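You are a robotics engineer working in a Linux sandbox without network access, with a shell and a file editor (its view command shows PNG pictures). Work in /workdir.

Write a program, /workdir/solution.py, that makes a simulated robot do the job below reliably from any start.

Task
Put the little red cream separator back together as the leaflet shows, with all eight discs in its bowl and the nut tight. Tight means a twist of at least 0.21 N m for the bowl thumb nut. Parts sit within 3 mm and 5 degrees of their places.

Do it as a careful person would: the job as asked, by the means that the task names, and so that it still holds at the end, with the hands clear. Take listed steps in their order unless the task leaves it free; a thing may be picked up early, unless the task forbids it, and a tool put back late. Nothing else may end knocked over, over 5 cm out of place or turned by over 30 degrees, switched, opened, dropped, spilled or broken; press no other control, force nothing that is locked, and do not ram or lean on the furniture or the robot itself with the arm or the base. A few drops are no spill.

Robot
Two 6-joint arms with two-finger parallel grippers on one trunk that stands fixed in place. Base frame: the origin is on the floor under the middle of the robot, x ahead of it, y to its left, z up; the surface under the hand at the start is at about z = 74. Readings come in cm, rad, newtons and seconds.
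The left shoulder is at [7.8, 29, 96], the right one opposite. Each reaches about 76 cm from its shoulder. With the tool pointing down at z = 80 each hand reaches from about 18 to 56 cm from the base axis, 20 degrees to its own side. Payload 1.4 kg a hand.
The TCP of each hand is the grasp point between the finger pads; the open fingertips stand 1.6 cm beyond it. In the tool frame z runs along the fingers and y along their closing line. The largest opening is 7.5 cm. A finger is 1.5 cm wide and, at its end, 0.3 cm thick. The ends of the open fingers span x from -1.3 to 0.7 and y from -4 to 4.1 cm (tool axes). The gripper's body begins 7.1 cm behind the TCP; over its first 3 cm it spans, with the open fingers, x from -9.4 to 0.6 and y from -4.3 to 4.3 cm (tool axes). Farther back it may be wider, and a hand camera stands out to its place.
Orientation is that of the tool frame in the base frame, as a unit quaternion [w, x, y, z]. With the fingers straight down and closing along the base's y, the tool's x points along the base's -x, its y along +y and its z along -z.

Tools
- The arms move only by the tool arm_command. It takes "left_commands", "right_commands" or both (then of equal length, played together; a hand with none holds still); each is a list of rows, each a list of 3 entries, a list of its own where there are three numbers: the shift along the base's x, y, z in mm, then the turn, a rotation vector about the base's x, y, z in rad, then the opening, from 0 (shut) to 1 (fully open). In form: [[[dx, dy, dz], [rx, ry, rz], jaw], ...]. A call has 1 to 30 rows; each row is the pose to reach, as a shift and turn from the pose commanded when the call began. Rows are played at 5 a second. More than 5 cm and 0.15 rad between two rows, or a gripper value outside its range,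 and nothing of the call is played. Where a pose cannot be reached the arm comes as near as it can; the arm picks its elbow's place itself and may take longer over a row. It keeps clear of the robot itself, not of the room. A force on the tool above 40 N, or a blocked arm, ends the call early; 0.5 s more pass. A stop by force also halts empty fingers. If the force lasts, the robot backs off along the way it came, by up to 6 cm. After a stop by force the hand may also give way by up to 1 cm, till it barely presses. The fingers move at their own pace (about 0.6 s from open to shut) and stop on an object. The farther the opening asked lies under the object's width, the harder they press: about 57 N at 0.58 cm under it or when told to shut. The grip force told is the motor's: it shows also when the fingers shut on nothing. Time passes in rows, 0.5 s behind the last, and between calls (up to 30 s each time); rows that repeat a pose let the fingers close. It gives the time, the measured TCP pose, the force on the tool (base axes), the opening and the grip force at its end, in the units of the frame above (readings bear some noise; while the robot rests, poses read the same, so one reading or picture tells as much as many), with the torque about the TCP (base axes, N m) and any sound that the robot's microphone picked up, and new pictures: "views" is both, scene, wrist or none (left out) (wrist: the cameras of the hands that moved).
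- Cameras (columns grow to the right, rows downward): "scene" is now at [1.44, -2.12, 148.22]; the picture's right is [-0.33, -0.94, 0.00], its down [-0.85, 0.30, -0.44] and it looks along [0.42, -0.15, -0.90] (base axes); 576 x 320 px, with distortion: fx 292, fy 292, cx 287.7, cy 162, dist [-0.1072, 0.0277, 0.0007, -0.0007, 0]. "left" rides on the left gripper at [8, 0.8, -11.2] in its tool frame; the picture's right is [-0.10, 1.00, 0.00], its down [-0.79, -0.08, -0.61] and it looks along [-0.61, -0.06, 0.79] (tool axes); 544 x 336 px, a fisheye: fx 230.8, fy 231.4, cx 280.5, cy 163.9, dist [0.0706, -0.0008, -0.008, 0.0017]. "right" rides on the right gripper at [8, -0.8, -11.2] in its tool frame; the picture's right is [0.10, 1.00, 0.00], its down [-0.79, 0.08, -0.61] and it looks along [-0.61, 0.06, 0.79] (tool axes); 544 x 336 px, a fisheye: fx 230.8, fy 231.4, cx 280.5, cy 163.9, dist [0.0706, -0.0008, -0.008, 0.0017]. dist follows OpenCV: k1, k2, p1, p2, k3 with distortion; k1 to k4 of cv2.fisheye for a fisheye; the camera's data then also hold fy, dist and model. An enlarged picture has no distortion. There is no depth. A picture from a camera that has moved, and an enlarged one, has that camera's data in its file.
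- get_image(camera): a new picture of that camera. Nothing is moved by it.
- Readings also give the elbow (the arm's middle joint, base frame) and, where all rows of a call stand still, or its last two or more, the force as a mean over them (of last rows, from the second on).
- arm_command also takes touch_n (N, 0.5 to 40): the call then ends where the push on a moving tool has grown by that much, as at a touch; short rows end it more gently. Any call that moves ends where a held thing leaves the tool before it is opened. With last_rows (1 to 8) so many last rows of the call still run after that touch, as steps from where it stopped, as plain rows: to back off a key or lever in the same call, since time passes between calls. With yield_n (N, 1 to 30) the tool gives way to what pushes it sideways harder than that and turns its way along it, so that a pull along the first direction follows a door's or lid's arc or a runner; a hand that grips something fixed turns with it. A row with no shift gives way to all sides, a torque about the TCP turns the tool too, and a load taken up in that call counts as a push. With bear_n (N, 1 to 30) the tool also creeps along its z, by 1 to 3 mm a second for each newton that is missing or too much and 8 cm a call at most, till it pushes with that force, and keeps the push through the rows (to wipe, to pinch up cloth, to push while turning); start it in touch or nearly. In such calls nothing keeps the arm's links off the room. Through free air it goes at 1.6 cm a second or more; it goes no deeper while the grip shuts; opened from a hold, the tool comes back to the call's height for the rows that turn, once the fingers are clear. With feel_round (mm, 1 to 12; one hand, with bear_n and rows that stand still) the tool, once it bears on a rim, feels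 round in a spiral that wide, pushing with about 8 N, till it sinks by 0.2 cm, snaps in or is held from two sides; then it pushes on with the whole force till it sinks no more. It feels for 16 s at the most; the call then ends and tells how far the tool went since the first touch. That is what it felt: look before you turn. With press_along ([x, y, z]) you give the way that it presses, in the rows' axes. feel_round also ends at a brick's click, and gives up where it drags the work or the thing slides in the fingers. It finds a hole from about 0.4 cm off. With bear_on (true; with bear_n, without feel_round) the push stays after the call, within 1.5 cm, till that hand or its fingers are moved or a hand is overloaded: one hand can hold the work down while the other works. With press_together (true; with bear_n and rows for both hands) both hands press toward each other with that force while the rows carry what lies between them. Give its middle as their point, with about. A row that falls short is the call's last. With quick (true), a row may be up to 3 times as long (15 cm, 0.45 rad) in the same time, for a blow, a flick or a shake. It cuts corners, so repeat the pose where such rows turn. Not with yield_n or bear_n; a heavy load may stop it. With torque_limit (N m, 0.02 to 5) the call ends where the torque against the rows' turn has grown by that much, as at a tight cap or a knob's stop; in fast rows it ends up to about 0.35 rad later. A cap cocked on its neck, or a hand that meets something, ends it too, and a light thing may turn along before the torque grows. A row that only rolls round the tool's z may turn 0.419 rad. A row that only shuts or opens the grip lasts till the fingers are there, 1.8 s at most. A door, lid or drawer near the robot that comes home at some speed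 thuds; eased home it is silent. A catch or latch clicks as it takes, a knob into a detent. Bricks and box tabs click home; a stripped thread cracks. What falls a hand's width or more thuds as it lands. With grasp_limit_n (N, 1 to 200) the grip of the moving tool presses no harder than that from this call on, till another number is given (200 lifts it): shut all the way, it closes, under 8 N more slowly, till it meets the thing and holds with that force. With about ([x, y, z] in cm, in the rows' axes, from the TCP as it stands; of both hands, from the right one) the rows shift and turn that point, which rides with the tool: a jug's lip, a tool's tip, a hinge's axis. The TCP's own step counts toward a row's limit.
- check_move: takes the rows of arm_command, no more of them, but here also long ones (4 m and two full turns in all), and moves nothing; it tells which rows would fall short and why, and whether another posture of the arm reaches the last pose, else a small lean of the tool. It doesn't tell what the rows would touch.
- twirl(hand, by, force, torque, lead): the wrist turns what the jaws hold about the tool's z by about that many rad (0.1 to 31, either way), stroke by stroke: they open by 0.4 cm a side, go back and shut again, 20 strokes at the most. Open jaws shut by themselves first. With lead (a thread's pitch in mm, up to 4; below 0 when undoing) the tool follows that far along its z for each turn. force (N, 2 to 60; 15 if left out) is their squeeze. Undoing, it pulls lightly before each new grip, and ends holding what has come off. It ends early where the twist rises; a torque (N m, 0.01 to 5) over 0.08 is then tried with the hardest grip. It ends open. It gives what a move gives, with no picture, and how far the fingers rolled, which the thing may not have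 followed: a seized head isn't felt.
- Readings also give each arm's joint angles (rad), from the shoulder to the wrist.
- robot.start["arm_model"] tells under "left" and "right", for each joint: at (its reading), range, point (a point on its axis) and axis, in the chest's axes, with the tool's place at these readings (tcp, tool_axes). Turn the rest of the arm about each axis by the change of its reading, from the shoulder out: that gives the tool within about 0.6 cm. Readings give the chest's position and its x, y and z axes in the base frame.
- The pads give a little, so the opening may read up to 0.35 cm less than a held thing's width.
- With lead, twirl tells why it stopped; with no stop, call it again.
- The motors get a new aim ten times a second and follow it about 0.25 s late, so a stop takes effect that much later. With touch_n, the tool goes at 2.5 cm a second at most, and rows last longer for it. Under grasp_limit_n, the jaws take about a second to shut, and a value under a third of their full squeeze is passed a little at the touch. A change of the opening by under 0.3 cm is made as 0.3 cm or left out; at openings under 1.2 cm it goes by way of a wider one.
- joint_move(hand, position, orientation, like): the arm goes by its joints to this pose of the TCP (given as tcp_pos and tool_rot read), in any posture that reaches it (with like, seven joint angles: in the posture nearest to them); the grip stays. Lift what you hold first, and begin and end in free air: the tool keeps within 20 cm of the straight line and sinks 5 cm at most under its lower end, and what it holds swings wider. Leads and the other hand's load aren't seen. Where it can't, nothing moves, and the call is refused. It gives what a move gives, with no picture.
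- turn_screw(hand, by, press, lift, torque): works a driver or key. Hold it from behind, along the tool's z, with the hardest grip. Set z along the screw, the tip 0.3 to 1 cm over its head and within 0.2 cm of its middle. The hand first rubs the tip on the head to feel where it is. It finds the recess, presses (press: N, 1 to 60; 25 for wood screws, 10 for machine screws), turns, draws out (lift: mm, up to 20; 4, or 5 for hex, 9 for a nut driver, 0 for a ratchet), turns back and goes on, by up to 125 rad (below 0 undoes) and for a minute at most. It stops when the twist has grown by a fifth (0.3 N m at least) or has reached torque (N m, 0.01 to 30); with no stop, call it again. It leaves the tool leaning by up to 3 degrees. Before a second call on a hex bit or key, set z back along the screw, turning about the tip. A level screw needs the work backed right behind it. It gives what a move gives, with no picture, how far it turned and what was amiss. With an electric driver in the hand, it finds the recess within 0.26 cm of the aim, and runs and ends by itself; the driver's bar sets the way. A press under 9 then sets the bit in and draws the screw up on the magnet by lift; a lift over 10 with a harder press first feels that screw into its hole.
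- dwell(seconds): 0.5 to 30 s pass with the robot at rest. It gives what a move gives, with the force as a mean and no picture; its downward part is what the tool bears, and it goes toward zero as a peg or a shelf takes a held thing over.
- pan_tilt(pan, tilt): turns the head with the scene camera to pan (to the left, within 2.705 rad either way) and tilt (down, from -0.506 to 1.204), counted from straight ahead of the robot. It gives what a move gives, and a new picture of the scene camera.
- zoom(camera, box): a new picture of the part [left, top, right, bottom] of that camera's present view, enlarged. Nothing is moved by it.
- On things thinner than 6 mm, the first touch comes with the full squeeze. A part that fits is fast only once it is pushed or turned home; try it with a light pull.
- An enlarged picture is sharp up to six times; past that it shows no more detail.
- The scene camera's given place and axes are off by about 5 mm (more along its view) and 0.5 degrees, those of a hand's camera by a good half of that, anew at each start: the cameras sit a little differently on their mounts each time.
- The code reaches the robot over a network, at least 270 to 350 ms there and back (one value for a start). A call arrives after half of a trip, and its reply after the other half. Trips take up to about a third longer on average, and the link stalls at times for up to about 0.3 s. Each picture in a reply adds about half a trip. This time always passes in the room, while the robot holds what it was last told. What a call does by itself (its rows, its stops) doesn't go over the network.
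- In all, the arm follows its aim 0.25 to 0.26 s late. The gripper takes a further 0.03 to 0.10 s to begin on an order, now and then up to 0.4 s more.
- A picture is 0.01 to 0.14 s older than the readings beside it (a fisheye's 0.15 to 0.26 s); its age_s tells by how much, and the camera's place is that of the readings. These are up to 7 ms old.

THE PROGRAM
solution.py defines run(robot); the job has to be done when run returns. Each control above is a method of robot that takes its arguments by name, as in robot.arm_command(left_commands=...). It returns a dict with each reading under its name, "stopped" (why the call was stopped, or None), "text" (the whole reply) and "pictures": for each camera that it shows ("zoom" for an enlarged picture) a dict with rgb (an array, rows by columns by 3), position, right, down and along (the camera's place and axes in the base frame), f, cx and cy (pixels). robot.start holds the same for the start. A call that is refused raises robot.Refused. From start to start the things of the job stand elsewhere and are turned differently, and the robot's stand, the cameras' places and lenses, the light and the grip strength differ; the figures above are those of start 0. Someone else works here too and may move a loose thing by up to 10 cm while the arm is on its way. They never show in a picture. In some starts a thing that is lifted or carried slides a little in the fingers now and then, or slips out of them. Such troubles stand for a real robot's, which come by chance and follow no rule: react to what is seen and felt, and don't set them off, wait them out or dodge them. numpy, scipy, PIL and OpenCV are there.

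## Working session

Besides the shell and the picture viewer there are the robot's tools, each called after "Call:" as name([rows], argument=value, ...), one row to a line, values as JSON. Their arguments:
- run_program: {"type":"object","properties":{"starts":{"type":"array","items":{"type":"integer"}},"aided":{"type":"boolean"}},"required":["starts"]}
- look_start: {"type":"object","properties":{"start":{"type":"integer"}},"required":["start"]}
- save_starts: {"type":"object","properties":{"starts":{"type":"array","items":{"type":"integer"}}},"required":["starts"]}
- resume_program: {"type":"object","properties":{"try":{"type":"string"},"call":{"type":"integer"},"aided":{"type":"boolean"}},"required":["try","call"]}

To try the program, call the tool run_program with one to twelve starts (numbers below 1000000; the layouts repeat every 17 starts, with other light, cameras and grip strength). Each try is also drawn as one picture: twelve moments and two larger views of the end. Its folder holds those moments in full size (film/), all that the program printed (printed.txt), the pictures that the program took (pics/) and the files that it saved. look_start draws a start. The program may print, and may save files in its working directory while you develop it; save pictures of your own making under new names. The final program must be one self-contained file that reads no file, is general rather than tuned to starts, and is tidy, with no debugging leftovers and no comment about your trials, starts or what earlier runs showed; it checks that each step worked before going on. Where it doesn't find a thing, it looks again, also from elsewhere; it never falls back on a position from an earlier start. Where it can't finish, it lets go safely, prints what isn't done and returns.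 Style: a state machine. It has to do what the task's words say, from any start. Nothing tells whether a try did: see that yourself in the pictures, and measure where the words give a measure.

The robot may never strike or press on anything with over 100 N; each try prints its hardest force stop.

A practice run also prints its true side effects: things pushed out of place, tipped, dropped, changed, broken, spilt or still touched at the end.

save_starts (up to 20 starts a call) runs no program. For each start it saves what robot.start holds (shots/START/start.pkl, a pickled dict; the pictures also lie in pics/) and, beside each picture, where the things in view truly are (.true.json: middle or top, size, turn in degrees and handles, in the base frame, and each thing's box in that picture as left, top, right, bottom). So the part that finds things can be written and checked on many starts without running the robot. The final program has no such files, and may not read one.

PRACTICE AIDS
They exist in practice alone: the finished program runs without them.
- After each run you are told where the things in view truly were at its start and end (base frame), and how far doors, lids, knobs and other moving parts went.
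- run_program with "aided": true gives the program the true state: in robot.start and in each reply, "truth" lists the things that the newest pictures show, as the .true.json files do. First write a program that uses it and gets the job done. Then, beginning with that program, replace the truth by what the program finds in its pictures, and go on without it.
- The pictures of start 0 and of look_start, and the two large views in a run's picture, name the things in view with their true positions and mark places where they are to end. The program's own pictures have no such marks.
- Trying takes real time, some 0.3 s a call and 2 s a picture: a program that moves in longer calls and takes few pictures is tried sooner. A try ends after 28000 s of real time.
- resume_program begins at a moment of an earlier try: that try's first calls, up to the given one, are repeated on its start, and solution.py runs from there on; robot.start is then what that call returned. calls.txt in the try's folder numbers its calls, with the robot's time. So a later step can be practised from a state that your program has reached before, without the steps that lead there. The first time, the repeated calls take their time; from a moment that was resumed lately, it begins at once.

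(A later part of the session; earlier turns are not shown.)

```bash
cd /workdir; cat dev/src/c_parts.py dev/src/e_world.py
```

```text
# ---------------------------------------------------------------- the parts

MAT = 74.9      # height of the mat that the parts lie on


def rod(radius, top, bottom=0.0):
    return Lathe([(0, bottom), (radius, bottom), (radius, top), (0, top)])


def stand_pieces():
    """The stand with its label, which is on the +x side."""
    body = Lathe([(0, 0), (6.78, 0), (6.78, 1.2), (5.6, 2), (5.2, 6), (5.2, 9), (4.6, 9), (4.6, 6), (1.1, 6),
                  (1.1, 6.4), (0.48, 6.4), (0.48, 7.55), (0.3, 7.8), (0, 7.8)], smooth=(3, 4, 7))
    arc = np.linspace(-32.2, 32.2, 13) * DEG
    lower, upper = Lathe.revolve((5.58, 2.81), arc), Lathe.revolve((5.34, 5.22), -arc)
    return solid(body) + solid(Wire([*lower, *upper, lower[0]], 0.25))


def spout_pieces(height):
    """A spout with its tube along +x."""
    body = Lathe([(4.2, 0), (4.5, 0), (4.5, 0.7), (5.2, 0.7), (5.2, height - 0.05), (4.6, height), (4.6, 1.0),
                  (4.3, 1.0), (3.6, height - 1.2), (3.4, height - 1.2)], smooth=(1, 2, 6, 7))
    tube = Lathe([(0, 0), (0.94, 0), (0.8, 6.1), (0, 6.1)], smooth=(1,))
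    return solid(body) + [(tube, pose((5.15, 0, 1.92), turn([0, 96.5 * DEG, 0])))]


def cone_pieces(top):
    return solid(Lathe([(0.75, 0.97), (2.3, 0), (2.42, 0), (2.42, 0.22), (1.1, 1.2)]
                       + [(1.1, top)] * (top > 1.2) + [(0.75, top)], smooth=(0, 1)))


PEG = solid(Lathe([(0, 0), (1.5, 0), (1.5, 1.2), (0.62, 1.2), (0.62, 2.7), (0.3, 3.0), (0, 3.0)]))
BARS = [(rod(0.38, 6.95), pose((3.47, side * 1.77, 0.62), turn([0, -90 * DEG, 0]))) for side in (-1, 1)]
SOCKET = solid(rod(1.4, 3.5))
LEAFLET = solid(Block([(-19.5 - back - z / 5, y, z) for back in (0, 8) for y in (-20, 20) for z in (-1, 29)]))

COLOURS = {
    "red": lambda r, g, b: r > 1.7 * np.maximum(g, b),
    "blue": lambda r, g, b: b > 1.35 * r,
    "yellow": lambda r, g, b: (g > 1.55 * b) & (r < 1.6 * g),
    "white": lambda r, g, b: (g > 110) & (r < 1.3 * b) & (b < 1.15 * r),
    "steel": lambda r, g, b: (r < 1.4 * b) & (b < 1.3 * r) & (g > 30),
    "black": lambda r, g, b: np.maximum(r, g) < 75,
}


@dataclass(eq=False)
class Kind:
    name: str
    pieces: list
    colour: str
    rest: float = 0.0       # height over the mat at which its holder bears it
    holder: list = None
    count: int = 1

    @property
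    def shape(self):
        return self.pieces[0][0]

    @property
    def turns(self):
        """How far a turn about its axis is open to a fit: only a tube or a label shows it."""
        return (3 if len(self.pieces) > 1 else 0.01) * DEG


STAND = Kind("stand", stand_pieces(), "red")
BASE = Kind("bowl base", solid(Lathe(
    [(0, 0), (1.4, 0), (1.4, 1.8), (3.1, 1.8), (3.1, 2.4), (2.53, 2.4), (2.4, 2.8), (1.1, 2.8), (1.1, 3.7),
     (0.7, 3.7), (0.7, 9.58), (0.55, 9.77), (0, 9.77)])), "steel")
RING = Kind("bowl ring", solid(Lathe([(2.56, 0), (2.94, 0), (2.93, 0.35), (2.57, 0.35)])), "black", 1.0, BARS)
DISC = Kind("cone disc", cone_pieces(1.2), "steel", 1.2, PEG, 8)
DIVIDER = Kind("dividing disc", cone_pieces(2.2), "white", 1.2, PEG)
HOOD = Kind("bowl hood", solid(Lathe(
    [(0.73, 5.2), (2.65, 3.8), (2.65, 0), (2.95, 0), (2.95, 4), (1.6, 5.2), (1.6, 6), (0.73, 6)],
    smooth=(0, 1))), "steel")
NUT = Kind("thumb nut", solid(Lathe([(0.72, 0), (1.54, 0), (1.54, 1.1), (1.45, 1.2), (0.72, 1.2)], smooth=(3,))), "yellow")
SKIM_SPOUT = Kind("skim milk spout", spout_pieces(5.2), "blue")
CREAM_SPOUT = Kind("cream spout", spout_pieces(4.2), "yellow")
CHAMBER = Kind("float chamber", solid(Lathe(
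    [(0, 0), (4.5, 0), (4.5, 0.7), (5.2, 0.7), (5.2, 4.24), (4.57, 4.3), (4.57, 0.9), (3.2, 0.9), (3.2, 2.31),
     (2.97, 2.45), (2.95, 0.9), (0, 0.9)], smooth=(1, 2, 6, 7))), "white")
FLOAT = Kind("float", solid(Lathe(
    [(0, 0), (2.4, 0), (2.76, 0.33), (2.76, 1.07), (2.62, 1.22), (0.69, 1.2), (0.69, 2.3), (0.59, 2.48), (0, 2.48)],
    smooth=(1, 3, 6))), "red")
TANK = Kind("tank", solid(Lathe(
    [(0, 0), (4.5, 0), (4.5, 0.7), (5.02, 0.7), (6.87, 3.75), (6.87, 8.4), (7.05, 8.7), (6.59, 8.7), (6.55, 3.9),
     (4.91, 1.1), (1.17, 1.1), (1.17, 3.4), (0.81, 3.4), (0.55, 3.0), (0.55, 1.1), (0, 1.1)],
    smooth=(1, 2, 4, 5, 8, 10, 13, 14))), "steel")
PLUG = Kind("plug", solid(Lathe(
    [(0, 0), (0.24, 0), (0.5, 0.38), (0.5, 8.29), (1.1, 8.29), (1.1, 9.64), (0.88, 9.8), (0, 9.8)], smooth=(2, 5))),
    "black", 0.0, SOCKET)
KINDS = [STAND, SKIM_SPOUT, CREAM_SPOUT, TANK, CHAMBER, BASE, DIVIDER, DISC, HOOD, RING, FLOAT, PLUG, NUT]


# ---------------------------------------------------------------- the leaflet

@dataclass
class Grip:
    height: float           # of the contact on the part
    depth: float            # of the fingertips under the contact
    width: float            # of what the fingers close on
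    opening: float          # while they come and go
    force: float
    wall: float = 0.0       # radius of the wall that is pinched; 0 for a grip across the middle
    tilt: float = 12.0      # how far the tool best leans (degrees)
    press: float = 0.0      # how far the soft arm is told to press the fingertips on the table


GRIPS = {
    BASE: Grip(7.4, 1.3, 1.4, 3.6, 40),
    RING: Grip(0.17, 0.5, 5.9, 6.9, 18),
    DISC: Grip(0.11, 0.7, 4.84, 6.2, 15),
    DIVIDER: Grip(0.11, 0.7, 4.84, 6.2, 15),
    HOOD: Grip(2.9, 1.3, 5.9, 7.5, 25),
    NUT: Grip(0.75, 0.5, 3.0, 4.3, 25, tilt=0),
    SKIM_SPOUT: Grip(4.2, 0.5, 0.6, 1.45, 40, wall=4.9),
    CREAM_SPOUT: Grip(3.2, 0.5, 0.6, 1.45, 40, wall=4.9),
    CHAMBER: Grip(3.2, 0.5, 0.6, 1.8, 40, wall=4.9),
    FLOAT: Grip(2.0, 0.5, 1.36, 2.8, 15, tilt=20),
    TANK: Grip(7.4, 1.3, 0.47, 2.4, 55, wall=6.82, tilt=35),
    PLUG: Grip(8.95, 1.0, 2.2, 3.8, 30, tilt=35),
}


@dataclass
class Step:
    kind: Kind
    on: Kind                # the part that guides it
    height: float           # of its seat over that part's foot
    mouth: float            # height over the seat at which it lands if it is out of line
    drop: float = 0.0       # height over the seat at which the fingers let go of it, to slide the rest of the way
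    push: float = 0.5       # if they don't: how far the soft arm is told to press on
    bearing: float = None   # direction of a spout's tube, from the stand's front
    play: float = 0.25      # how far it may seem to be over or under its seat
    lean: float = 4.0       # and how many degrees it may seem to lean there


STEPS = [
    Step(BASE, STAND, 6.4, 1.4),
    Step(RING, BASE, 2.4, 0.7, drop=0.1, play=0.14, lean=2.0),
    *[Step(DISC, BASE, 2.9 + 0.388 * k, 6.2 - 0.388 * k, drop=5.25 - 0.388 * k) for k in range(8)],
    Step(DIVIDER, BASE, 6.0, 3.1, drop=2.15),
    Step(HOOD, BASE, 2.8, 3.4),
    Step(NUT, BASE, 9.7, 0.3, push=0.2, play=0.3),
    Step(SKIM_SPOUT, STAND, 8.3, 0.7, bearing=-60 * DEG),
    Step(CREAM_SPOUT, SKIM_SPOUT, 4.5, 0.7, bearing=60 * DEG),
    Step(CHAMBER, CREAM_SPOUT, 3.5, 0.7),
    Step(FLOAT, CHAMBER, 0.9, 1.4),
    Step(TANK, CHAMBER, 3.6, 0.7),
    Step(PLUG, TANK, 1.1, 2.3),
]
THREAD = 0.9        # how far the nut runs down from the top of the thread
TIGHT = 0.33        # N m; well over what is asked, as the reading is rough
FRICTION = 0.12     # N m; what the joints add to the reading of the twist


# ---------------------------------------------------------------- the gripper, in the tool frame

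# The fingers' y counts outward from the pad.
FINGERTIP = np.array([(0.59, 1.18, -2.32), (0.55, 0.75, -1.19), (0.58, 0.27, 1.38), (0.52, 0.2, 1.58), (0.48, 0, 1.51),
                      (-0.51, 0, 1.46), (-1.49, 0, 0.46), (-2.38, 0, -0.58)])
FINGER_ROOT = np.array([(0.8, 0, -5.7), (0.8, 2.6, -5.7), (-9.3, 0, -5.7), (-9.3, 2.0, -5.7)])
PALM = np.array(list(itertools.product((-9.4, 0.8), (-6, 6), (-5.7, -17))))


def pad_contact(depth, tilt):
    """The middle of the level line across the pads that lies this far over their lowest corner."""
    corner, *far_edge = FINGERTIP[4:] + [0, 0, 0.04]
    up, forward = -np.array([np.sin(tilt), 0, np.cos(tilt)]), np.array([-np.cos(tilt), 0, np.sin(tilt)])
    edge = np.array([corner, *far_edge]) - corner
    return corner + depth * up + forward * (np.interp(depth, edge @ up, edge @ forward) - depth * np.tan(tilt)) / 2


def both_fingers(points, opening):
    return [(points + [0, opening / 2, 0]) * [1, side, 1] for side in (-1, 1)]


def gripper_body(tool, opening, palm=True):
    corners = both_fingers(np.vstack([FINGERTIP, FINGER_ROOT]), opening) + [PALM] * palm
    return Body([(Block(points, 0.08), np.eye(4)) for points in corners], tool)


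def finger_points(opening):
    """Points along the edges of the fingers."""
    tips = [(0.5, 0, 1.55), (0.5, 0.3, 1.55), (-0.5, 0, 1.5), (-0.5, 0.3, 1.5)]
    shares = np.array([0, 0.12, 0.25, 0.4, 0.55, 0.7, 0.85, 1])[:, None, None]
    return np.concatenate(both_fingers((tips + shares * (FINGER_ROOT - tips)).reshape(-1, 3), opening))


def hand_balls(camera):
    """Centres and radii of balls that fill the gripper's body and its camera."""
    palm = [(x, y, -7.8, 1.5) for x in np.linspace(-8.2, -0.4, 4) for y in np.linspace(-4.8, 4.8, 5)]
    motor = [(-4.4, 0, z, 3.4) for z in (-11, -14, -17)]
    housing = camera[:3, 3] - 1.3 * camera[:3, 2]
    strut = [(*point, 0.8) for point in np.linspace((0, 0, -13), housing, 4)[:-1]]
    return np.array(palm + motor + strut + [(*housing, 2.0)])

# ---------------------------------------------------------------- the things on the table

GOOD_FIT = 0.42     # share of an outline that has to lie on edges


class Part(Body):
    """A part with its estimated pose."""

    def __init__(self, kind, T):
        super().__init__(kind.pieces, T)
        self.kind = kind
        self.holder = None
        self.seated = False

    def correct(self, step):
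        self.T = motion(step, self.position) @ self.T
        if self.holder:
            self.holder.T[:2, 3] = self.position[:2]

    def rates(self, pivot):
        return {self: carried(pivot - self.position)}


class World:
    """Where the parts are, kept up to date from pictures."""

    def __init__(self, robot):
        self.belief = Belief()
        self.head = Head(robot, self.belief)
        self.arms = [Arm(robot, side, self.belief) for side in ("left", "right")]
        self.parts, self.fixtures = [], []
        self.leaflet = None
        self.doubts = []        # places where a part seemed to lie and could not be taken
        self.bracing = {}       # the arm that holds the bowl still, with its tool pose

    def of_kind(self, kind):
        return [part for part in self.parts if part.kind is kind]

    @property
    def stand(self):
        return self.of_kind(STAND)[0]

    @property
    def tower(self):
        return [part for part in self.parts if part.seated]

    @property
    def rim(self):
        """The topmost of the tower's wide parts."""
        return [part for part in self.tower if part.kind.shape.radius > 5][-1]

    def on_tower(self, part):
        return level_distance(part.position, self.stand.position) < 3

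    def put_in_holder(self, part):
        part.holder = Body(part.kind.holder, pose((*part.position[:2], MAT)) @ spin(yaw_of(self.stand.T)))

    def take_out(self, part):
        """The part is no longer where the map has it; its holder stays."""
        self.parts.remove(part)
        if part.holder:
            self.fixtures.append(part.holder)
        part.holder = None

    def put_down(self, part):
        """The part is back at about the place where it was taken."""
        for holder in self.holders_at(part.position):
            self.fixtures.remove(holder)
            part.holder = holder
        self.parts.append(part)
        self.belief.loosen(part, self.resting_spread(part, True))

    def bodies(self, without=()):
        holders = [part.holder for part in self.parts if part.holder]
        return [body for body in self.parts + holders + self.fixtures if body not in without]

    def screens(self, picture, subjects):
        """What may hide the subjects in the picture."""
        def cone(body):
            way = body.middle - picture.eye
            return way, np.linalg.norm(body.points() - body.middle, axis=1).max() / np.linalg.norm(way)

        cones = [cone(subject) for subject in subjects]
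        screens = [body for body in self.bodies(subjects) for way, size in [cone(body)]
                   if any(angle_between(way, other) < size + other_size for other, other_size in cones)]
        hands = [arm for arm in self.arms if arm is picture.source or arm in self.bracing]
        return screens + [gripper_body(arm.tool, arm.width) for arm in hands]

    def seen_rates(self, picture, part, pivot):
        """How errors make the part seem displaced in the picture."""
        rates = {member: -block for member, block in picture.source.camera_rates(pivot).items()}
        return {**rates, **(part.rates(pivot) if part else {})}

    @staticmethod
    def fit_noise(picture, pivot):
        way = pivot - picture.eye
        distance = np.linalg.norm(way)
        return spread(np.array([0.001, 0.001, 0.003]) * distance, 0.3 * DEG, swing(UP, way))

    def take_in(self, picture, rates, prior, fit):
        self.belief.update(rates, prior, fit)
        picture.T = picture.source.camera

    def fit(self, picture, part, others=(), tries=2):
        """Fits a part to the picture.  Returns the rates and the prior that go with the fit, too."""
        pivot = part.middle
        rates = self.seen_rates(picture, part, pivot)
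        prior = self.belief.uncertainty(rates) + self.fit_noise(picture, pivot)
        return rates, prior, match(picture, [part], self.screens(picture, [part]) + list(others), pivot, prior, tries)

    def observe(self, picture, part, others=(), tries=2):
        """Fits a part to the picture and learns from it if the fit is good."""
        rates, prior, fit = self.fit(picture, part, others, tries)
        if fit.support > GOOD_FIT:
            self.take_in(picture, rates, prior, fit)
        return fit

    def in_view(self, picture, count):
        """The parts that show best in the picture."""
        parts = [part for part in self.parts if picture.shows(picture.project(part.middle), 15)
                 and (part.middle - picture.eye) @ picture.T[:3, 2] > 3]
        parts.sort(key=lambda part: np.linalg.norm(part.middle - picture.eye) / np.sqrt(part.kind.shape.radius))
        return parts[:count]

    def locate_camera(self, picture):
        """Finds a camera's pose from all the parts that it shows.  Returns whether that worked."""
        parts = self.in_view(picture, 9)
        if not parts:
            return False
        pivot = np.mean([part.middle for part in parts], 0)
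        rates = self.seen_rates(picture, None, pivot)
        noise = spread(0.3, 0.7 * DEG)
        prior = self.belief.uncertainty({**rates, **self.stand.rates(pivot)}) + noise
        fit = match(picture, parts, self.screens(picture, parts), pivot, prior, tries=6)
        if fit.support < 0.3:
            return False
        self.take_in(picture, {**rates, **self.stand.rates(pivot)}, prior, fit)
        return sum(self.observe(picture, part, tries=1).support > GOOD_FIT for part in parts[:6]) >= 2

    # ------------------------------------------------------------ finding parts

    @staticmethod
    def resting_spread(part, leaning):
        turns = part.kind.turns
        if leaning:
            return spread([0.5, 0.5, 0.5], [7 * DEG, 7 * DEG, turns])
        return spread([0.5, 0.5, 0.1 if part.kind is BASE else 0.03], [0.3 * DEG, 0.3 * DEG, turns])

    @staticmethod
    def turned_right(picture, kind, T):
        """The pose, turned so that a spout's tube or the stand's label lies where the picture has it."""
        if len(kind.pieces) == 1:
            return T
        angles = np.arange(-180, 180, 2) * DEG
        if kind is STAND:
            angles, colour = np.arange(120, 241) * DEG, "red"
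            points = Lathe.revolve((5.45, 4), np.linspace(-32, 32, 33) * DEG)
        else:
            colour = kind.colour
            points = np.array([(x, y, 2.5 - x / 9) for x in np.arange(6, 11.1, 0.5) for y in (-0.5, 0, 0.5)])
        poses = T @ spin(angles)
        places = apply_all(poses, points)
        shown = picture.coloured(picture.project(places), colour) != (kind is STAND)
        hidden = Body(solid(kind.shape), T).hides(places.reshape(-1, 3), picture.eye).reshape(shown.shape)
        scores = np.where(hidden, 0.4, shown).mean(1)
        return poses[np.convolve(np.pad(scores, 3, "wrap"), np.ones(7), "valid").argmax()]

    def may_lie(self, kind, T, leaning):
        """Tells whether the place is free; once a holder has been emptied, no more holders are assumed."""
        if kind.holder and self.fixtures and not leaning and not self.holders_at(T[:3, 3]):
            return False
        if sum(level_distance(place, T[:3, 3]) < 2 for place in self.doubts) > 1:
            return False
        return all(level_distance(other.position, T[:3, 3]) > 0.75 * (other.kind.shape.radius + kind.shape.radius)
                   for other in self.parts)

    def holders_at(self, position):
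        return [holder for holder in self.fixtures if level_distance(holder.position, position) < 1.5]

    def sightings(self, picture, kind, centre, reach, leaning):
        """Parts of a kind that the picture seems to show round the centre, each with its support."""
        level = centre * [1, 1, 0] + UP * (MAT + (0 if leaning else kind.rest))
        guesses = [pose(level)]
        if leaning:
            guesses += [raised(pose(level, turn(13 * DEG * Lathe.revolve((1, 0), angle))), -0.2)
                        for angle in np.arange(6) * 60 * DEG]
        found = []
        for guess in guesses:
            poses = [T for T in search(picture, kind, guess, reach, kind.count + 1) if self.may_lie(kind, T, leaning)]
            for T in poses[:1] if leaning else poses:
                part = Part(kind, self.turned_right(picture, kind, T))
                if kind.holder and not leaning:
                    self.put_in_holder(part)
                screens = [body for body in self.screens(picture, [part]) + [part.holder, self.leaflet]
                           if body and getattr(body, "kind", None) is not kind]
                prior = self.resting_spread(part, leaning) + self.fit_noise(picture, part.middle)
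                fit = match(picture, [part], screens, part.middle, prior, tries=int(leaning))
                shown = fit.count / len(part.outline(picture.eye)[0])
                if fit.support > GOOD_FIT and shown > 0.45:
                    part.T = motion(fit.twist, part.middle) @ part.T
                    found.append((fit.support - 0.1 * (1 - shown), part, picture, leaning))
        return found

    def missing(self):
        return [kind for kind in KINDS if len(self.of_kind(kind)) < kind.count]

    def admit(self, sightings):
        """Takes the best sightings of missing parts whose places are free into the map."""
        for _, part, picture, leaning in sorted(sightings, key=lambda sighting: -sighting[0]):
            if part.kind in self.missing() and self.may_lie(part.kind, part.T, leaning):
                picture.T = picture.source.camera
                if part.holder:
                    self.fixtures = [body for body in self.fixtures if body not in self.holders_at(part.position)]
                if not leaning:
                    part.T = pose((*part.position[:2], MAT + part.kind.rest)) @ spin(yaw_of(part.T))
                self.parts.append(part)
                self.belief.renew(part, self.resting_spread(part, leaning))
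                self.observe(picture, part, tries=1)

    def find_in(self, pictures, centre, reach):
        """Looks for all missing parts: first upright, then leaning."""
        for leaning in (False, True):
            self.admit([sighting for kind in self.missing() for picture in pictures
                        for sighting in self.sightings(picture, kind, centre, reach, leaning)])
        return not self.missing()

    def find_tower(self):
        """Looks with the scene camera where the tower has been moved to.  Returns whether it was found."""
        tower, stand, rim = [part for part in self.parts if self.on_tower(part)], self.stand, self.rim
        picture = self.head.look(rim.middle, 60)
        screens = self.bodies(tower)
        prior = spread([0.7, 0.7, 0.2], np.array([0.3, 0.3, 8]) * DEG)
        best = GOOD_FIT, None
        for T in search(picture, rim.kind, rim.T, (13, 13), 2):
            move = self.turned_right(picture, STAND, T @ inverse(rim.T) @ stand.T @ spin(-yaw_of(stand.T)))
            move = move @ inverse(stand.T)
            pivot = apply(move, stand.position)
            fit = match(picture, displaced(tower, move), screens, pivot, prior)
            best = max(best, (fit.support, motion(fit.twist, pivot) @ move), key=lambda option: option[0])
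        if best[1] is None:
            return False
        for part in tower:
            part.T = best[1] @ part.T
        self.belief.renew(stand, spread([0.6, 0.6, 0.2], np.array([0.4, 0.4, 3]) * DEG))
        for part in tower[1:]:
            self.belief.renew(part, spread(0.05, 0.5 * DEG), stand.rates(part.position))
        return True
```

```bash
cd /workdir; cat dev/src/d_arm.py
```

```text
# ---------------------------------------------------------------- the arms

JOINTS = [0, 1, 3, 4, 5, 6]
LEAST_BEND = 0.17       # of the elbow
FULL_OPENING = 7.5
GREATEST_LEAD = np.array([1.5, 1.5, 3.0, 0.06, 0.06, 0.06])
FAST, BRISK, SLOW = 4.0, 1.5, 0.5       # cm per row


class Slipped(Exception):
    """What the hand held has left it."""


class Blocked(Exception):
    """An arm has not got to where it was sent."""


def tool_axes(heading, tilt):
    """Fingers down and closing level; they lean forward by tilt toward the heading."""
    angles = np.stack(np.broadcast_arrays(heading, -np.asarray(tilt)), -1)
    return Rotation.from_euler("ZY", angles).as_matrix() * [-1, 1, -1]


def in_short_steps(poses):
    """All but the first of the poses, with more between those that are too far apart for one row."""
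    steps = []
    for a, b in zip(poses, poses[1:]):
        twist = twist_to(a, b)
        count = 1 + int(max(np.linalg.norm(twist[:3]) / 4.8, np.linalg.norm(twist[3:]) / 0.145))
        steps += [motion(twist * (k + 1) / count, a[:3, 3]) @ a for k in range(count)]
    return steps


class Kinematics:
    """A turret, three parallel pitch joints, a side joint and a roll joint."""

    def __init__(self, model, chest):
        self.rest = np.array(model["at"])[JOINTS]
        self.limits = np.array(model["range"])[JOINTS]
        self.points = np.array(model["point"])[JOINTS] + chest
        self.axes = unit(np.array(model["axis"])[JOINTS])
        self.tool = pose(np.array(model["tcp"]) + chest, orthonormal(model["tool_axes"]))
        turret, shoulder, elbow, pitch, side, roll = self.points
        wrist = roll + self.axes[5] * ((side - roll) @ self.axes[5])
        self.wrist = apply(inverse(self.tool), wrist)
        self.links = np.linalg.norm([elbow - shoulder, pitch - elbow, wrist - pitch], axis=1)
        self.offset = np.linalg.norm((shoulder - turret)[:2])
        self.zero, natural = self.angles(self.tool[None])[:2]
        self.signs = np.sign((natural[0] * self.axes).sum(1))

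    def angles(self, T):
        """Geometric joint angles of the tool poses, their axes, and how far the elbow is stretched."""
        wrist = T[:, :3, :3] @ self.wrist + T[:, :3, 3]
        fingers = T[:, :3, 2]
        out = unit((wrist - self.points[0]) * [1, 1, 0])
        across = np.cross(UP, out)
        pitch = np.arctan2((fingers * out).sum(1), fingers[:, 2]) % (2 * np.pi)
        link = np.sin(pitch)[:, None] * out + np.cos(pitch)[:, None] * UP
        hinge = np.cross(link, across)
        side = np.arcsin(np.clip((fingers * across).sum(1), -1, 1))
        roll = np.arctan2(-(T[:, :3, 1] * hinge).sum(1), (T[:, :3, 0] * hinge).sum(1))
        joint = wrist - self.links[2] * link
        r, z = ((joint - self.points[0]) * out).sum(1) - self.offset, joint[:, 2] - self.points[1, 2]
        upper, fore = self.links[:2]
        bend = np.arccos(np.clip((r * r + z * z - upper ** 2 - fore ** 2) / (2 * upper * fore), -1, np.cos(LEAST_BEND)))
        lift = np.arctan2(r, z) - np.arctan2(fore * np.sin(bend), upper + fore * np.cos(bend))
        angles = np.stack([np.arctan2(out[:, 1], out[:, 0]), lift, bend, pitch - lift - bend, side, roll], 1)
        axes = np.stack([np.broadcast_to(UP, out.shape), across, across, across, hinge, fingers], 1)
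        return angles, axes, upper + fore - np.hypot(r, z)

    def solve(self, T):
        """Joint angles for an array of tool poses, and their least margin to a limit (rad)."""
        angles, _, slack = self.angles(T)
        q = self.rest + self.signs * (angles - self.zero)
        q[:, 5] = wrap(q[:, 5])
        margin = np.minimum(q - self.limits[:, 0], self.limits[:, 1] - q).min(1)
        return q, np.minimum(margin, slack / 6 - 0.05)

    def clipped(self, q):
        return np.clip(q, *(self.limits + [0.015, -0.015]).T)

    def within_reach(self, T):
        """The tool poses, drawn back where the arm can't take them."""
        q, margin = self.solve(T)
        return np.where(margin[:, None, None] > 0.015, T, self.forward(self.clipped(q))[0])

    def forward(self, q):
        """Tool poses, joint axes and joint points for an array of joint angles."""
        D = np.tile(np.eye(4), (len(q), 1, 1))
        axes, points = [], []
        for axis, point, angle in zip(self.axes, self.points, (q - self.rest).T):
            axes.append(D[:, :3, :3] @ axis)
            points.append(D[:, :3, :3] @ point + D[:, :3, 3])
            R = turn(np.outer(angle, axis))
            D = D @ pose(point - R @ point, R)
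        return D @ self.tool, np.stack(axes, 1), np.stack(points, 1)


class Calibration:
    """The difference between an arm's readings and its true pose.

    The state holds, six numbers each: joint offsets, sag under weight, gear errors, backlash,
    the error of the arm's mount, and a local error that fades as the arm moves on.
    """
    LOCAL = np.r_[[0.08] * 3, [0.2 * DEG] * 3]

    def __init__(self, kinematics, belief):
        self.kinematics, self.belief = kinematics, belief
        sigma = np.r_[np.array([1.2, 1.5, 1.5, 2, 2, 2.5]) * DEG, np.array([0, 1, 1.2, 1.5, 1, 1]) * DEG,
                      [0.8 * DEG] * 6, [0.07 * DEG] * 6, [0.6] * 3, [1.0 * DEG] * 3, self.LOCAL]
        self.state = np.zeros(36)
        self.state[18:24] = -np.array([0.12, 0.04, 0.04, 0.04, 0, 0]) * DEG
        belief.renew(self, np.diag(sigma ** 2 + 1e-12))

    def correct(self, step):
        self.state += step

    def factors(self, q, direction):
        """What each group of joint errors is multiplied by, and the derivative of the tool's twist by the joints."""
        tool, axes, points = self.kinematics.forward(q)
        tcp = tool[:, None, :3, 3]
        masses = [(points[:, 1:3].mean(1), 1.2, 2), (points[:, 2:4].mean(1), 1.0, 3),
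                  (points[:, 4], 0.5, 4), ((points[:, 5] + tcp[:, 0]) / 2, 1.0, 6)]
        load = sum(mass * (np.cross(UP, centre[:, None] - points) * axes).sum(2) * (np.arange(6) < carriers)
                   for centre, mass, carriers in masses) / 40
        factors = np.stack(np.broadcast_arrays(1.0, load, q - [0, 0.5, 1.5, 0.7, 1.57, 0], direction), 1)
        return factors, np.concatenate([np.cross(axes, tcp - points), axes], 2).transpose(0, 2, 1)

    def true_poses(self, q, direction):
        bent = q + (self.factors(q, direction)[0] * self.state[:24].reshape(4, 6)).sum(1)
        poses = motion(self.state[24:30], self.kinematics.points[0]) @ self.kinematics.forward(bent)[0]
        return motion(self.state[30:], poses[:, :3, 3]) @ poses

    def rates(self, q, direction):
        """Derivative of the tool's twist by the state."""
        (factors,), (jacobian,) = self.factors(q[None], direction)
        lever = self.kinematics.forward(q[None])[0][0, :3, 3] - self.kinematics.points[0]
        return np.hstack([jacobian * factor for factor in factors] + [carried(lever), np.eye(6)])

    def travel(self, distance):
        keep = np.r_[np.ones(30), np.full(6, np.exp(-distance / 15))]
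        self.state *= keep
        self.belief.renew(self, np.diag((1 - keep ** 2) * np.r_[np.zeros(30), self.LOCAL ** 2]), {self: np.diag(keep)})


class Arm:
    """Moves one arm through true poses and keeps track of what it was told and where it is."""

    def __init__(self, robot, side, belief):
        self.robot, self.side = robot, side
        self.kinematics = Kinematics(robot.start["arm_model"][side], np.array(robot.start["chest position"]))
        self.calibration = Calibration(self.kinematics, belief)
        self.turret = self.kinematics.points[0]
        self.direction = np.zeros(6)
        self.q = None
        self.take_readings(robot.start)
        self.commanded, self.lead = self.read.copy(), np.zeros(6)
        self.jaw = 1.0
        self.lens = robot.start["pictures"][side]
        self.mount = self.told_mount = inverse(self.read) @ camera_pose(self.lens)
        self.calibrated = False

    def take_readings(self, reply):
        w, x, y, z = reply[self.side + "_tool_rot"]
        self.take_pose(pose(reply[self.side + "_tcp_pos"], Rotation.from_quat([x, y, z, w]).as_matrix()))
        self.reply, self.width, self.torque = reply, reply[self.side + "_width"], reply[self.side + "_wrist_torque"]

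    def take_pose(self, read):
        q = self.kinematics.solve(read[None])[0][0]
        if self.q is not None:
            self.direction = np.clip(self.direction + (q - self.q) / 0.003, -1, 1)
            change = twist_to(self.read, read)
            self.calibration.travel(np.linalg.norm(change[:3]) + 15 * np.linalg.norm(change[3:]))
        self.read, self.q = read, q

    @property
    def tool(self):
        """The true pose of the tool, as far as it is known."""
        return self.calibration.true_poses(self.q[None], self.direction)[0]

    @property
    def camera(self):
        return self.tool @ self.mount

    def balls(self, tools):
        """Centres, for each of the tool poses, and radii of balls that fill the hand and the wrist."""
        balls = hand_balls(self.mount)
        joints = self.kinematics.forward(self.kinematics.solve(tools)[0])[2]
        links = np.stack([joints[:, 4], joints[:, 3], (2 * joints[:, 3] + joints[:, 2]) / 3], 1)
        return np.concatenate([apply_all(tools, balls[:, :3]), links], 1), np.r_[balls[:, 3] + 0.3, [5.0] * 3]

    def camera_rates(self, pivot):
        rates = carried(pivot - self.tool[:3, 3]) @ self.calibration.rates(self.q, self.direction)
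        return {self.calibration: rates}

    def look(self, points):
        """An enlarged picture of the hand camera that holds the points."""
        whole = Picture({**self.lens, "rgb": self.lens["rgb"][:8, :8]})
        whole.T = self.camera
        height, width = self.lens["rgb"].shape[:2]
        pixels = whole.project(points).clip(0, [width, height])
        half = np.clip(np.ptp(pixels, axis=0).max() / 2 + 12, 100, height / 2 - 1)
        middle = np.clip((pixels.min(0) + pixels.max(0)) / 2, half, [width - half, height - half])
        box = np.r_[middle - half, middle + half].tolist()
        return self.still_picture(lambda: self.robot.zoom(camera=self.side, box=box)["pictures"]["zoom"])

    def look_round(self):
        return self.still_picture(lambda: self.robot.get_image(camera=self.side)["pictures"][self.side])

    def still_picture(self, take):
        """Takes a picture, and takes it again while the arm still swings."""
        for _ in range(5):
            data = take()
            drift = twist_to(self.read @ self.told_mount, camera_pose(data))
            if np.linalg.norm(drift[:3]) < 0.15 and np.linalg.norm(drift[3:]) < 0.45 * DEG:
                break
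            self.take_readings(self.robot.dwell(seconds=0.5))
        self.take_pose(camera_pose(data) @ inverse(self.told_mount))
        picture = Picture(data)
        picture.T, picture.source = self.camera, self
        return picture

    def find_fingers(self):
        """Learns where the camera sits on the gripper from the fingertips.  Returns whether they were found."""
        tips = both_fingers(FINGERTIP, self.width)
        picture = self.look(apply(self.tool, np.concatenate(tips)))
        picture.T = self.told_mount
        fingers = Body([(Wire(tip, 0.08), np.eye(4)) for tip in tips], np.eye(4))
        fit = match(picture, [fingers], [], np.zeros(3), spread(0.3, 0.2 * DEG), tries=5)
        if fit.support > 0.55:
            self.mount = inverse(motion(fit.twist, np.zeros(3))) @ self.told_mount
        return fit.support > 0.55

    def joints_for(self, goals, before=None):
        """The joint readings at which the tool truly has these poses, and their margins to the limits."""
        q, margin = self.kinematics.solve(goals)
        for _ in range(3):
            direction = 0.0 if before is None else np.clip(self.direction + (q - before) / 0.003, -1, 1)
            read = self.kinematics.forward(q)[0] @ inverse(self.calibration.true_poses(q, direction)) @ goals
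            q, margin = self.kinematics.solve(read)
        return q, margin

    def leg(self, start, goal, straight):
        """Joint angles along a straight line or along the joints' own arcs."""
        end = self.kinematics.clipped(self.joints_for(goal[None], start)[0][0])
        first, last = self.kinematics.forward(np.array([start, end]))[0]
        twist = twist_to(first, last)
        count = 2 + int(np.linalg.norm(twist[:3]) + 20 * np.abs(end - start).max())
        shares = np.arange(1, count + 1)[:, None] / count
        if not straight:
            return start + shares * (end - start)
        line = np.array([motion(twist * share, first[:3, 3]) @ first for share in shares])
        return self.kinematics.clipped(self.kinematics.solve(line)[0])

    def trajectory(self, legs):
        """Joint angles, one set a row, along legs of (goal, straight, cm per row), with rounded corners."""
        path, pace = [self.q], []
        for goal, straight, speed in legs:
            q = self.leg(path[-1], goal, straight)
            path.extend(q)
            pace.extend([speed] * len(q))
        path = np.array(path)
        poses = self.kinematics.forward(path)[0]
        shifts = np.linalg.norm(np.diff(poses[:, :3, 3], axis=0), axis=1)
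        turns = np.linalg.norm(rotation_vector(poses[1:, :3, :3] @ poses[:-1, :3, :3].transpose(0, 2, 1)), axis=1)
        lengths = np.max([shifts, 30 * turns, 33 * np.abs(np.diff(path[:, :4], axis=0)).max(1)], 0) + 1e-6
        time = np.r_[0, np.cumsum(lengths / pace)]
        count = int(np.ceil(time[-1]))
        window = np.hanning(2 + int(np.clip(1.5 * min(max(pace), lengths.sum()) + 1, 1, 6)))[1:-1]
        moments = np.arange(2 - len(window), count + len(window)) * time[-1] / count
        return np.stack([np.convolve(np.interp(moments, time, column), window / window.sum(), "valid")
                         for column in path.T], 1)

    def play(self, poses, opening=None, **options):
        """Sends commanded poses.  Returns why the arm stopped early, or None."""
        if opening is not None:
            self.jaw = float(np.clip(opening / FULL_OPENING, 0, 1))
        poses = in_short_steps([self.commanded] + poses)
        for first in range(0, len(poses), 30):
            line = [self.commanded] + poses[first:first + 30]
            rows = [[(10 * twist[:3]).tolist(), twist[3:].tolist(), self.jaw]
                    for T in line[1:] for twist in [twist_to(self.commanded, T)]]
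            self.take_readings(self.robot.arm_command(**{self.side + "_commands": rows}, **options))
            stopped = self.reply["stopped"] or ("out of reach" if "out of reach" in self.reply["text"] else None)
            if stopped:
                self.commanded = self.nearest_on(line) if "row's line" in stopped else self.read.copy()
                if "left the tool" in stopped:
                    raise Slipped
                return stopped
            self.commanded = line[-1]
        return None

    def nearest_on(self, poses):
        """The pose along a line of poses that is nearest to the reading."""
        line = [motion(twist_to(a, b) * share, a[:3, 3]) @ a for a, b in zip(poses, poses[1:])
                for share in np.linspace(0, 1, 6)]
        return min(line, key=lambda T: np.linalg.norm(twist_to(T, self.read) * [1, 1, 1, 10, 10, 10]))

    def move(self, legs, opening=None, free=True, **options):
        """Follows the legs.  The commands lead by as much as the tool last trailed them in free air."""
        poses = self.kinematics.forward(self.trajectory(legs))[0]
        stopped = self.play(list(self.kinematics.within_reach(motion(self.lead, poses[:, :3, 3]) @ poses)),
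                            opening, **options)
        if free and not stopped:
            self.take_lead()
        return stopped

    def take_lead(self):
        self.lead = np.clip(twist_to(self.read, self.commanded), -GREATEST_LEAD, GREATEST_LEAD)

    def settle(self, goal, tolerance, tries=3):
        """Corrects the pose by the readings until it is within the tolerance (level, upright).

        Each correction is a hop, so that the joints' friction always acts as it does on the way down.
        """
        free_lead = self.lead
        for remaining in range(tries, -1, -1):
            self.take_lead()
            if np.any(sizes(self.lead - free_lead) > (0.9, 1.4, 3 * DEG)):
                self.lead = free_lead
                raise Blocked
            if not remaining or np.all(sizes(twist_to(self.tool, goal)) < (*tolerance, 1 * DEG)):
                return
            self.move([(raised(goal, 1.7), True, 0.7), (goal, True, 0.7)], free=False)

    def set_opening(self, opening, rows=1, **options):
        return self.play([self.commanded] * rows, opening, **options)

    def parked(self):
        """A pose at the robot's side, out of the scene camera's view of the table."""
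        heading = (40 if self.side == "left" else -78) * DEG
        return pose(self.turret * [1, 1, 0] + [26 * np.cos(heading), 26 * np.sin(heading), 104],
                    tool_axes(heading, 22 * DEG))


class Head:
    """The scene camera."""

    def __init__(self, robot, belief):
        self.robot, self.belief = robot, belief
        self.view = self.camera = None

    def correct(self, step):
        self.camera = motion(step, self.camera[:3, 3]) @ self.camera

    def camera_rates(self, pivot):
        return {self: carried(pivot - self.camera[:3, 3])}

    def aim(self, pan, tilt):
        self.view = Picture(self.robot.pan_tilt(pan=pan, tilt=tilt)["pictures"]["scene"])
        self.view.source, self.camera = self, self.view.T
        self.belief.renew(self, spread([0.5, 0.5, 0.8], 0.5 * DEG, self.camera[:3, :3]))
        return self.view

    def look(self, point, width):
        """An enlarged picture that spans this width at the point.  The head turns if it has to."""
        self.view.T = self.camera
        if not self.view.shows(self.view.project(point), 25):
            way = point - self.camera[:3, 3]
            self.aim(0.7 * np.arctan2(way[1], way[0]), 1.0)
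        span = self.view.focal[0] * width / np.linalg.norm(point - self.camera[:3, 3])
        half = self.view.size * span / self.view.size[0] / 2
        middle = np.clip(self.view.project(point), half, self.view.size - half)
        reply = self.robot.zoom(camera="scene", box=np.r_[middle - half, middle + half].tolist())
        picture = Picture(reply["pictures"]["zoom"])
        picture.T, picture.source = self.camera, self
        return picture
```

```bash
cd /workdir; cat dev/src/f_plan.py
```

```text
# ---------------------------------------------------------------- choosing grips and ways

HEADINGS = np.arange(-180, 180, 10) * DEG
TILTS = np.arange(0, 61, 5) * DEG
CRUISE = MAT + 12.5         # nothing loose stands this tall
DECK = (16.5, 86.5)         # front and top of the plate that bears the arms


@dataclass
class Plan:
    cost: float
    arm: Arm
    grip: Grip
    hold: np.ndarray        # the tool in the part's frame
    target: np.ndarray      # the part where it is put
    contact: np.ndarray     # where the pads touch the part, in the tool frame
    to_seat: bool = True    # or only to a place on the mat, for the other arm


def clearance(world, points, radii=0.0, without=()):
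    """For each row of points, the least gap between balls round them and the things in the room."""
    gaps = (world.leaflet.distance(points) - radii).min(-1)
    low, high = points.reshape(-1, 3).min(0), points.reshape(-1, 3).max(0)
    for body in world.bodies(without):
        if level_distance(np.clip(body.middle, low, high), body.middle) < 19:
            gaps = np.minimum(gaps, (body.distance_from_above(points) - radii).min(-1))
    return gaps


def robot_clearance(world, arm, points, radii):
    """For each row of points, the least gap between balls round them and the rest of the robot."""
    gaps = [np.maximum(points[..., 0] - DECK[0], points[..., 2] - DECK[1]),
            np.maximum(level_distance(points, arm.turret) - 5.5, points[..., 2] - 101)]
    for other, tool in world.bracing.items():
        if other is not arm:
            (centres,), other_radii = other.balls(tool[None])
            gaps.append((np.linalg.norm(points[..., None, :] - centres, axis=-1) - other_radii).min(-1) - 0.4)
            gaps.append(gripper_body(tool, GRIPS[HOOD].width, palm=False).distance(points))
    return (np.min(gaps, 0) - radii).min(-1)


def hand_clearance(world, arm, tools, opening, touched=()):
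    """Gap round the hand and wrist at each of the tool poses.  The fingers may come near what is touched."""
    centres, radii = arm.balls(tools)
    fingers = apply_all(tools, finger_points(opening))
    return np.min([clearance(world, centres, radii), clearance(world, fingers, without=touched),
                   robot_clearance(world, arm, centres, radii), robot_clearance(world, arm, fingers, 0.0),
                   (centres[..., 2] - radii).min(1) - MAT], 0)


def holds(grip, side):
    """Tool poses in a part's frame: tilts by headings."""
    axes = tool_axes(*[angles.ravel() for angles in np.meshgrid(HEADINGS, TILTS)])
    contacts = np.repeat([pad_contact(grip.depth, tilt) for tilt in TILTS], len(HEADINGS), 0)
    return pose(UP * grip.height + side * grip.wall * axes[:, :, 1], axes) @ pose(-contacts)


def pose_costs(world, arm, tools, rise, opening, touched):
    """How awkward it is to come down by rise to each of the tool poses; infinite where it can't be done."""
    q, margin = arm.joints_for(tools)
    margin = np.minimum(margin, arm.joints_for(raised(tools, rise))[1])
    costs = np.full(len(tools), np.inf)
    able = margin > 0.03
    if able.any():
        gap = hand_clearance(world, arm, tools[able], opening, touched)
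        twisted = q[able, 5] ** 2 + 4 * (q[able, 4] - np.pi / 2) ** 2
        costs[able] = np.where(gap > 0.2, 4 * np.maximum(1 - margin[able] / 0.3, 0) ** 2
                               + 4 * np.maximum(1.3 - gap, 0) ** 2 + 0.6 * twisted, np.inf)
    return costs.reshape(-1, len(HEADINGS))


def grip_for(world, part):
    """The part's grip; a thin part that lies on the table is taken with the very tips."""
    grip = GRIPS[part.kind]
    if grip.depth > grip.height and not part.holder and not world.on_tower(part):
        return replace(grip, depth=grip.height, tilt=0, press=0.3)
    return grip


def pick_rise(part):
    """Height over the grip from which the hand looks at a part, and by which it lifts it."""
    return max(part.kind.shape.height - GRIPS[part.kind].height + 3.0, 4.5 if part.kind is PLUG else 3.5)


def best_plan(world, arm, part, target, rise, keep_bearing, failed):
    """The best way for the arm to take the part to the target, or None.

    Grips like those of the plans that have failed count as worse.
    """
    grip = grip_for(world, part)
    touched = [part, part.holder] + world.tower * bool(world.on_tower(part))
    best = None
    for side in (-1, 1) if grip.wall else (1,):
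        tools = holds(grip, side)
        picks = pose_costs(world, arm, part.T @ tools, pick_rise(part), grip.opening, touched)
        puts = pose_costs(world, arm, target @ tools, rise, grip.opening, world.tower + [part])
        costs = picks + (puts if keep_bearing else puts.min(1, keepdims=True))
        costs += ((TILTS[:, None] / DEG - grip.tilt) / 15) ** 2
        for plan in failed:
            alike = np.linalg.norm(tools[:, :3, :3] - plan.hold[:3, :3], axis=(1, 2)) < 0.5
            costs += 2.0 * (plan.arm is arm) * alike.reshape(costs.shape)
        if part.kind is RING and part.holder:
            askew = np.abs(np.cos(HEADINGS + yaw_of(part.T) - yaw_of(part.holder.T)))
            costs += np.where(askew < 0.6, 30 * askew ** 2, np.inf)     # the fingers have to close between its bars
        if len(part.pieces) > 1:
            costs[:, -side * np.sin(HEADINGS) > 0.9] = np.inf
        tilt, heading = np.unravel_index(costs.argmin(), costs.shape)
        if costs[tilt, heading] < (best.cost if best else np.inf):
            turned = 0.0 if keep_bearing else HEADINGS[puts[tilt].argmin()] - HEADINGS[heading]
            best = Plan(costs[tilt, heading], arm, grip, tools[tilt * len(HEADINGS) + heading],
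                        target @ spin(turned), pad_contact(grip.depth, TILTS[tilt]))
    return best


def free_place(world, part):
    """A pose on the mat in front of the stand with room for the part and the fingers, or None."""
    places = world.stand.position + Lathe.revolve((12, 0), np.arange(120, 271, 10) * DEG)
    gaps = clearance(world, places[:, None] + UP, part.kind.shape.radius, without=[part])
    best = np.argmax(np.minimum(gaps, 3) - 0.01 * places[:, 1])
    return pose(places[best]) @ spin(yaw_of(part.T)) if gaps[best] > 1.5 else None


def best_stroke(world, arm, nut, touched):
    """The worth and the tool poses, in the nut's frame, of the arm's best clockwise stroke round the nut."""
    grip, best = GRIPS[NUT], (0.0, None)
    tools = holds(grip, 1).reshape(len(TILTS), len(HEADINGS), 4, 4)[TILTS < 40 * DEG]
    costs = pose_costs(world, arm, nut @ tools.reshape(-1, 4, 4), 2.5, grip.opening, touched)
    for tilt, first in zip(*np.nonzero(costs < 6)):
        turns = np.arange(first, first - 19, -1)
        turns = turns[:np.r_[costs[tilt, turns] < 6, False].argmin()]
        worth = (len(turns) - 1) * (1 - 0.08 * costs[tilt, turns].mean()) * np.cos(TILTS[tilt])
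        best = max(best, (worth, tools[tilt, turns]), key=lambda option: option[0])
    return best


def best_brace(world, hood, nut, touched):
    """The arm that holds the hood from the side, its tool pose in the hood's frame, and the arm that turns the nut."""
    best = 0.0, None
    for (arm, turner), (height, tilt) in itertools.product((world.arms, world.arms[::-1]),
                                                           ((1.2, 80), (1.5, 85), (2.4, 88))):
        tools = pose(UP * height, tool_axes(HEADINGS, tilt * DEG)) @ pose((0, 0, -0.85))
        costs, = pose_costs(world, arm, hood.T @ tools, 5.0, FULL_OPENING, [hood])
        if costs.min() < np.inf:
            world.bracing = {arm: hood.T @ tools[costs.argmin()]}
            worth = best_stroke(world, turner, nut, touched)[0] / (1 + 0.06 * costs.min())
            best = max(best, (worth, (arm, tools[costs.argmin()], turner)), key=lambda option: option[0])
            world.bracing = {}
    return best[1]


def route(world, arm, goal, load=None):
    """Legs that go up, across and down to the goal, as low as is safe.  load: a held body, in the tool frame."""
    start = arm.tool
    tips = np.vstack([finger_points(arm.width)] + ([load.points()] if load else []))
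    best = -np.inf, None
    for extra in np.arange(0, 25, 3):
        rises = [np.clip(CRUISE + extra - apply(T, tips)[:, 2].min(), 0, 25) for T in (start, goal)]
        if level_distance(goal[:3, 3], start[:3, 3]) < 2.5:
            rises = [extra, extra]
        rises[1] = max(rises[1], 2.0 if load else 0.0)
        legs = [(raised(start, rises[0]), True, FAST), (raised(goal, rises[1]), False, FAST), (goal, True, BRISK)]
        joints = arm.trajectory(legs)
        tools = arm.calibration.true_poses(np.linspace(joints[:-1], joints[1:], 3)[:2].reshape(-1, 6), 0.0)
        tools = np.concatenate([[start, goal], tools])
        gaps = np.minimum(hand_clearance(world, arm, tools, arm.width), clearance(world, apply_all(tools, tips)))
        away = [level_distance(tools[:, :3, 3], T[:3, 3]) for T in (start, goal)]
        spare = (gaps - np.min([gaps[k] - 0.3 + 0.5 * away[k] for k in (0, 1)], 0).clip(None, 2.5)).min()
        if spare >= 0:
            return legs
        best = max(best, (spare, legs), key=lambda option: option[0])
    return best[1]
```

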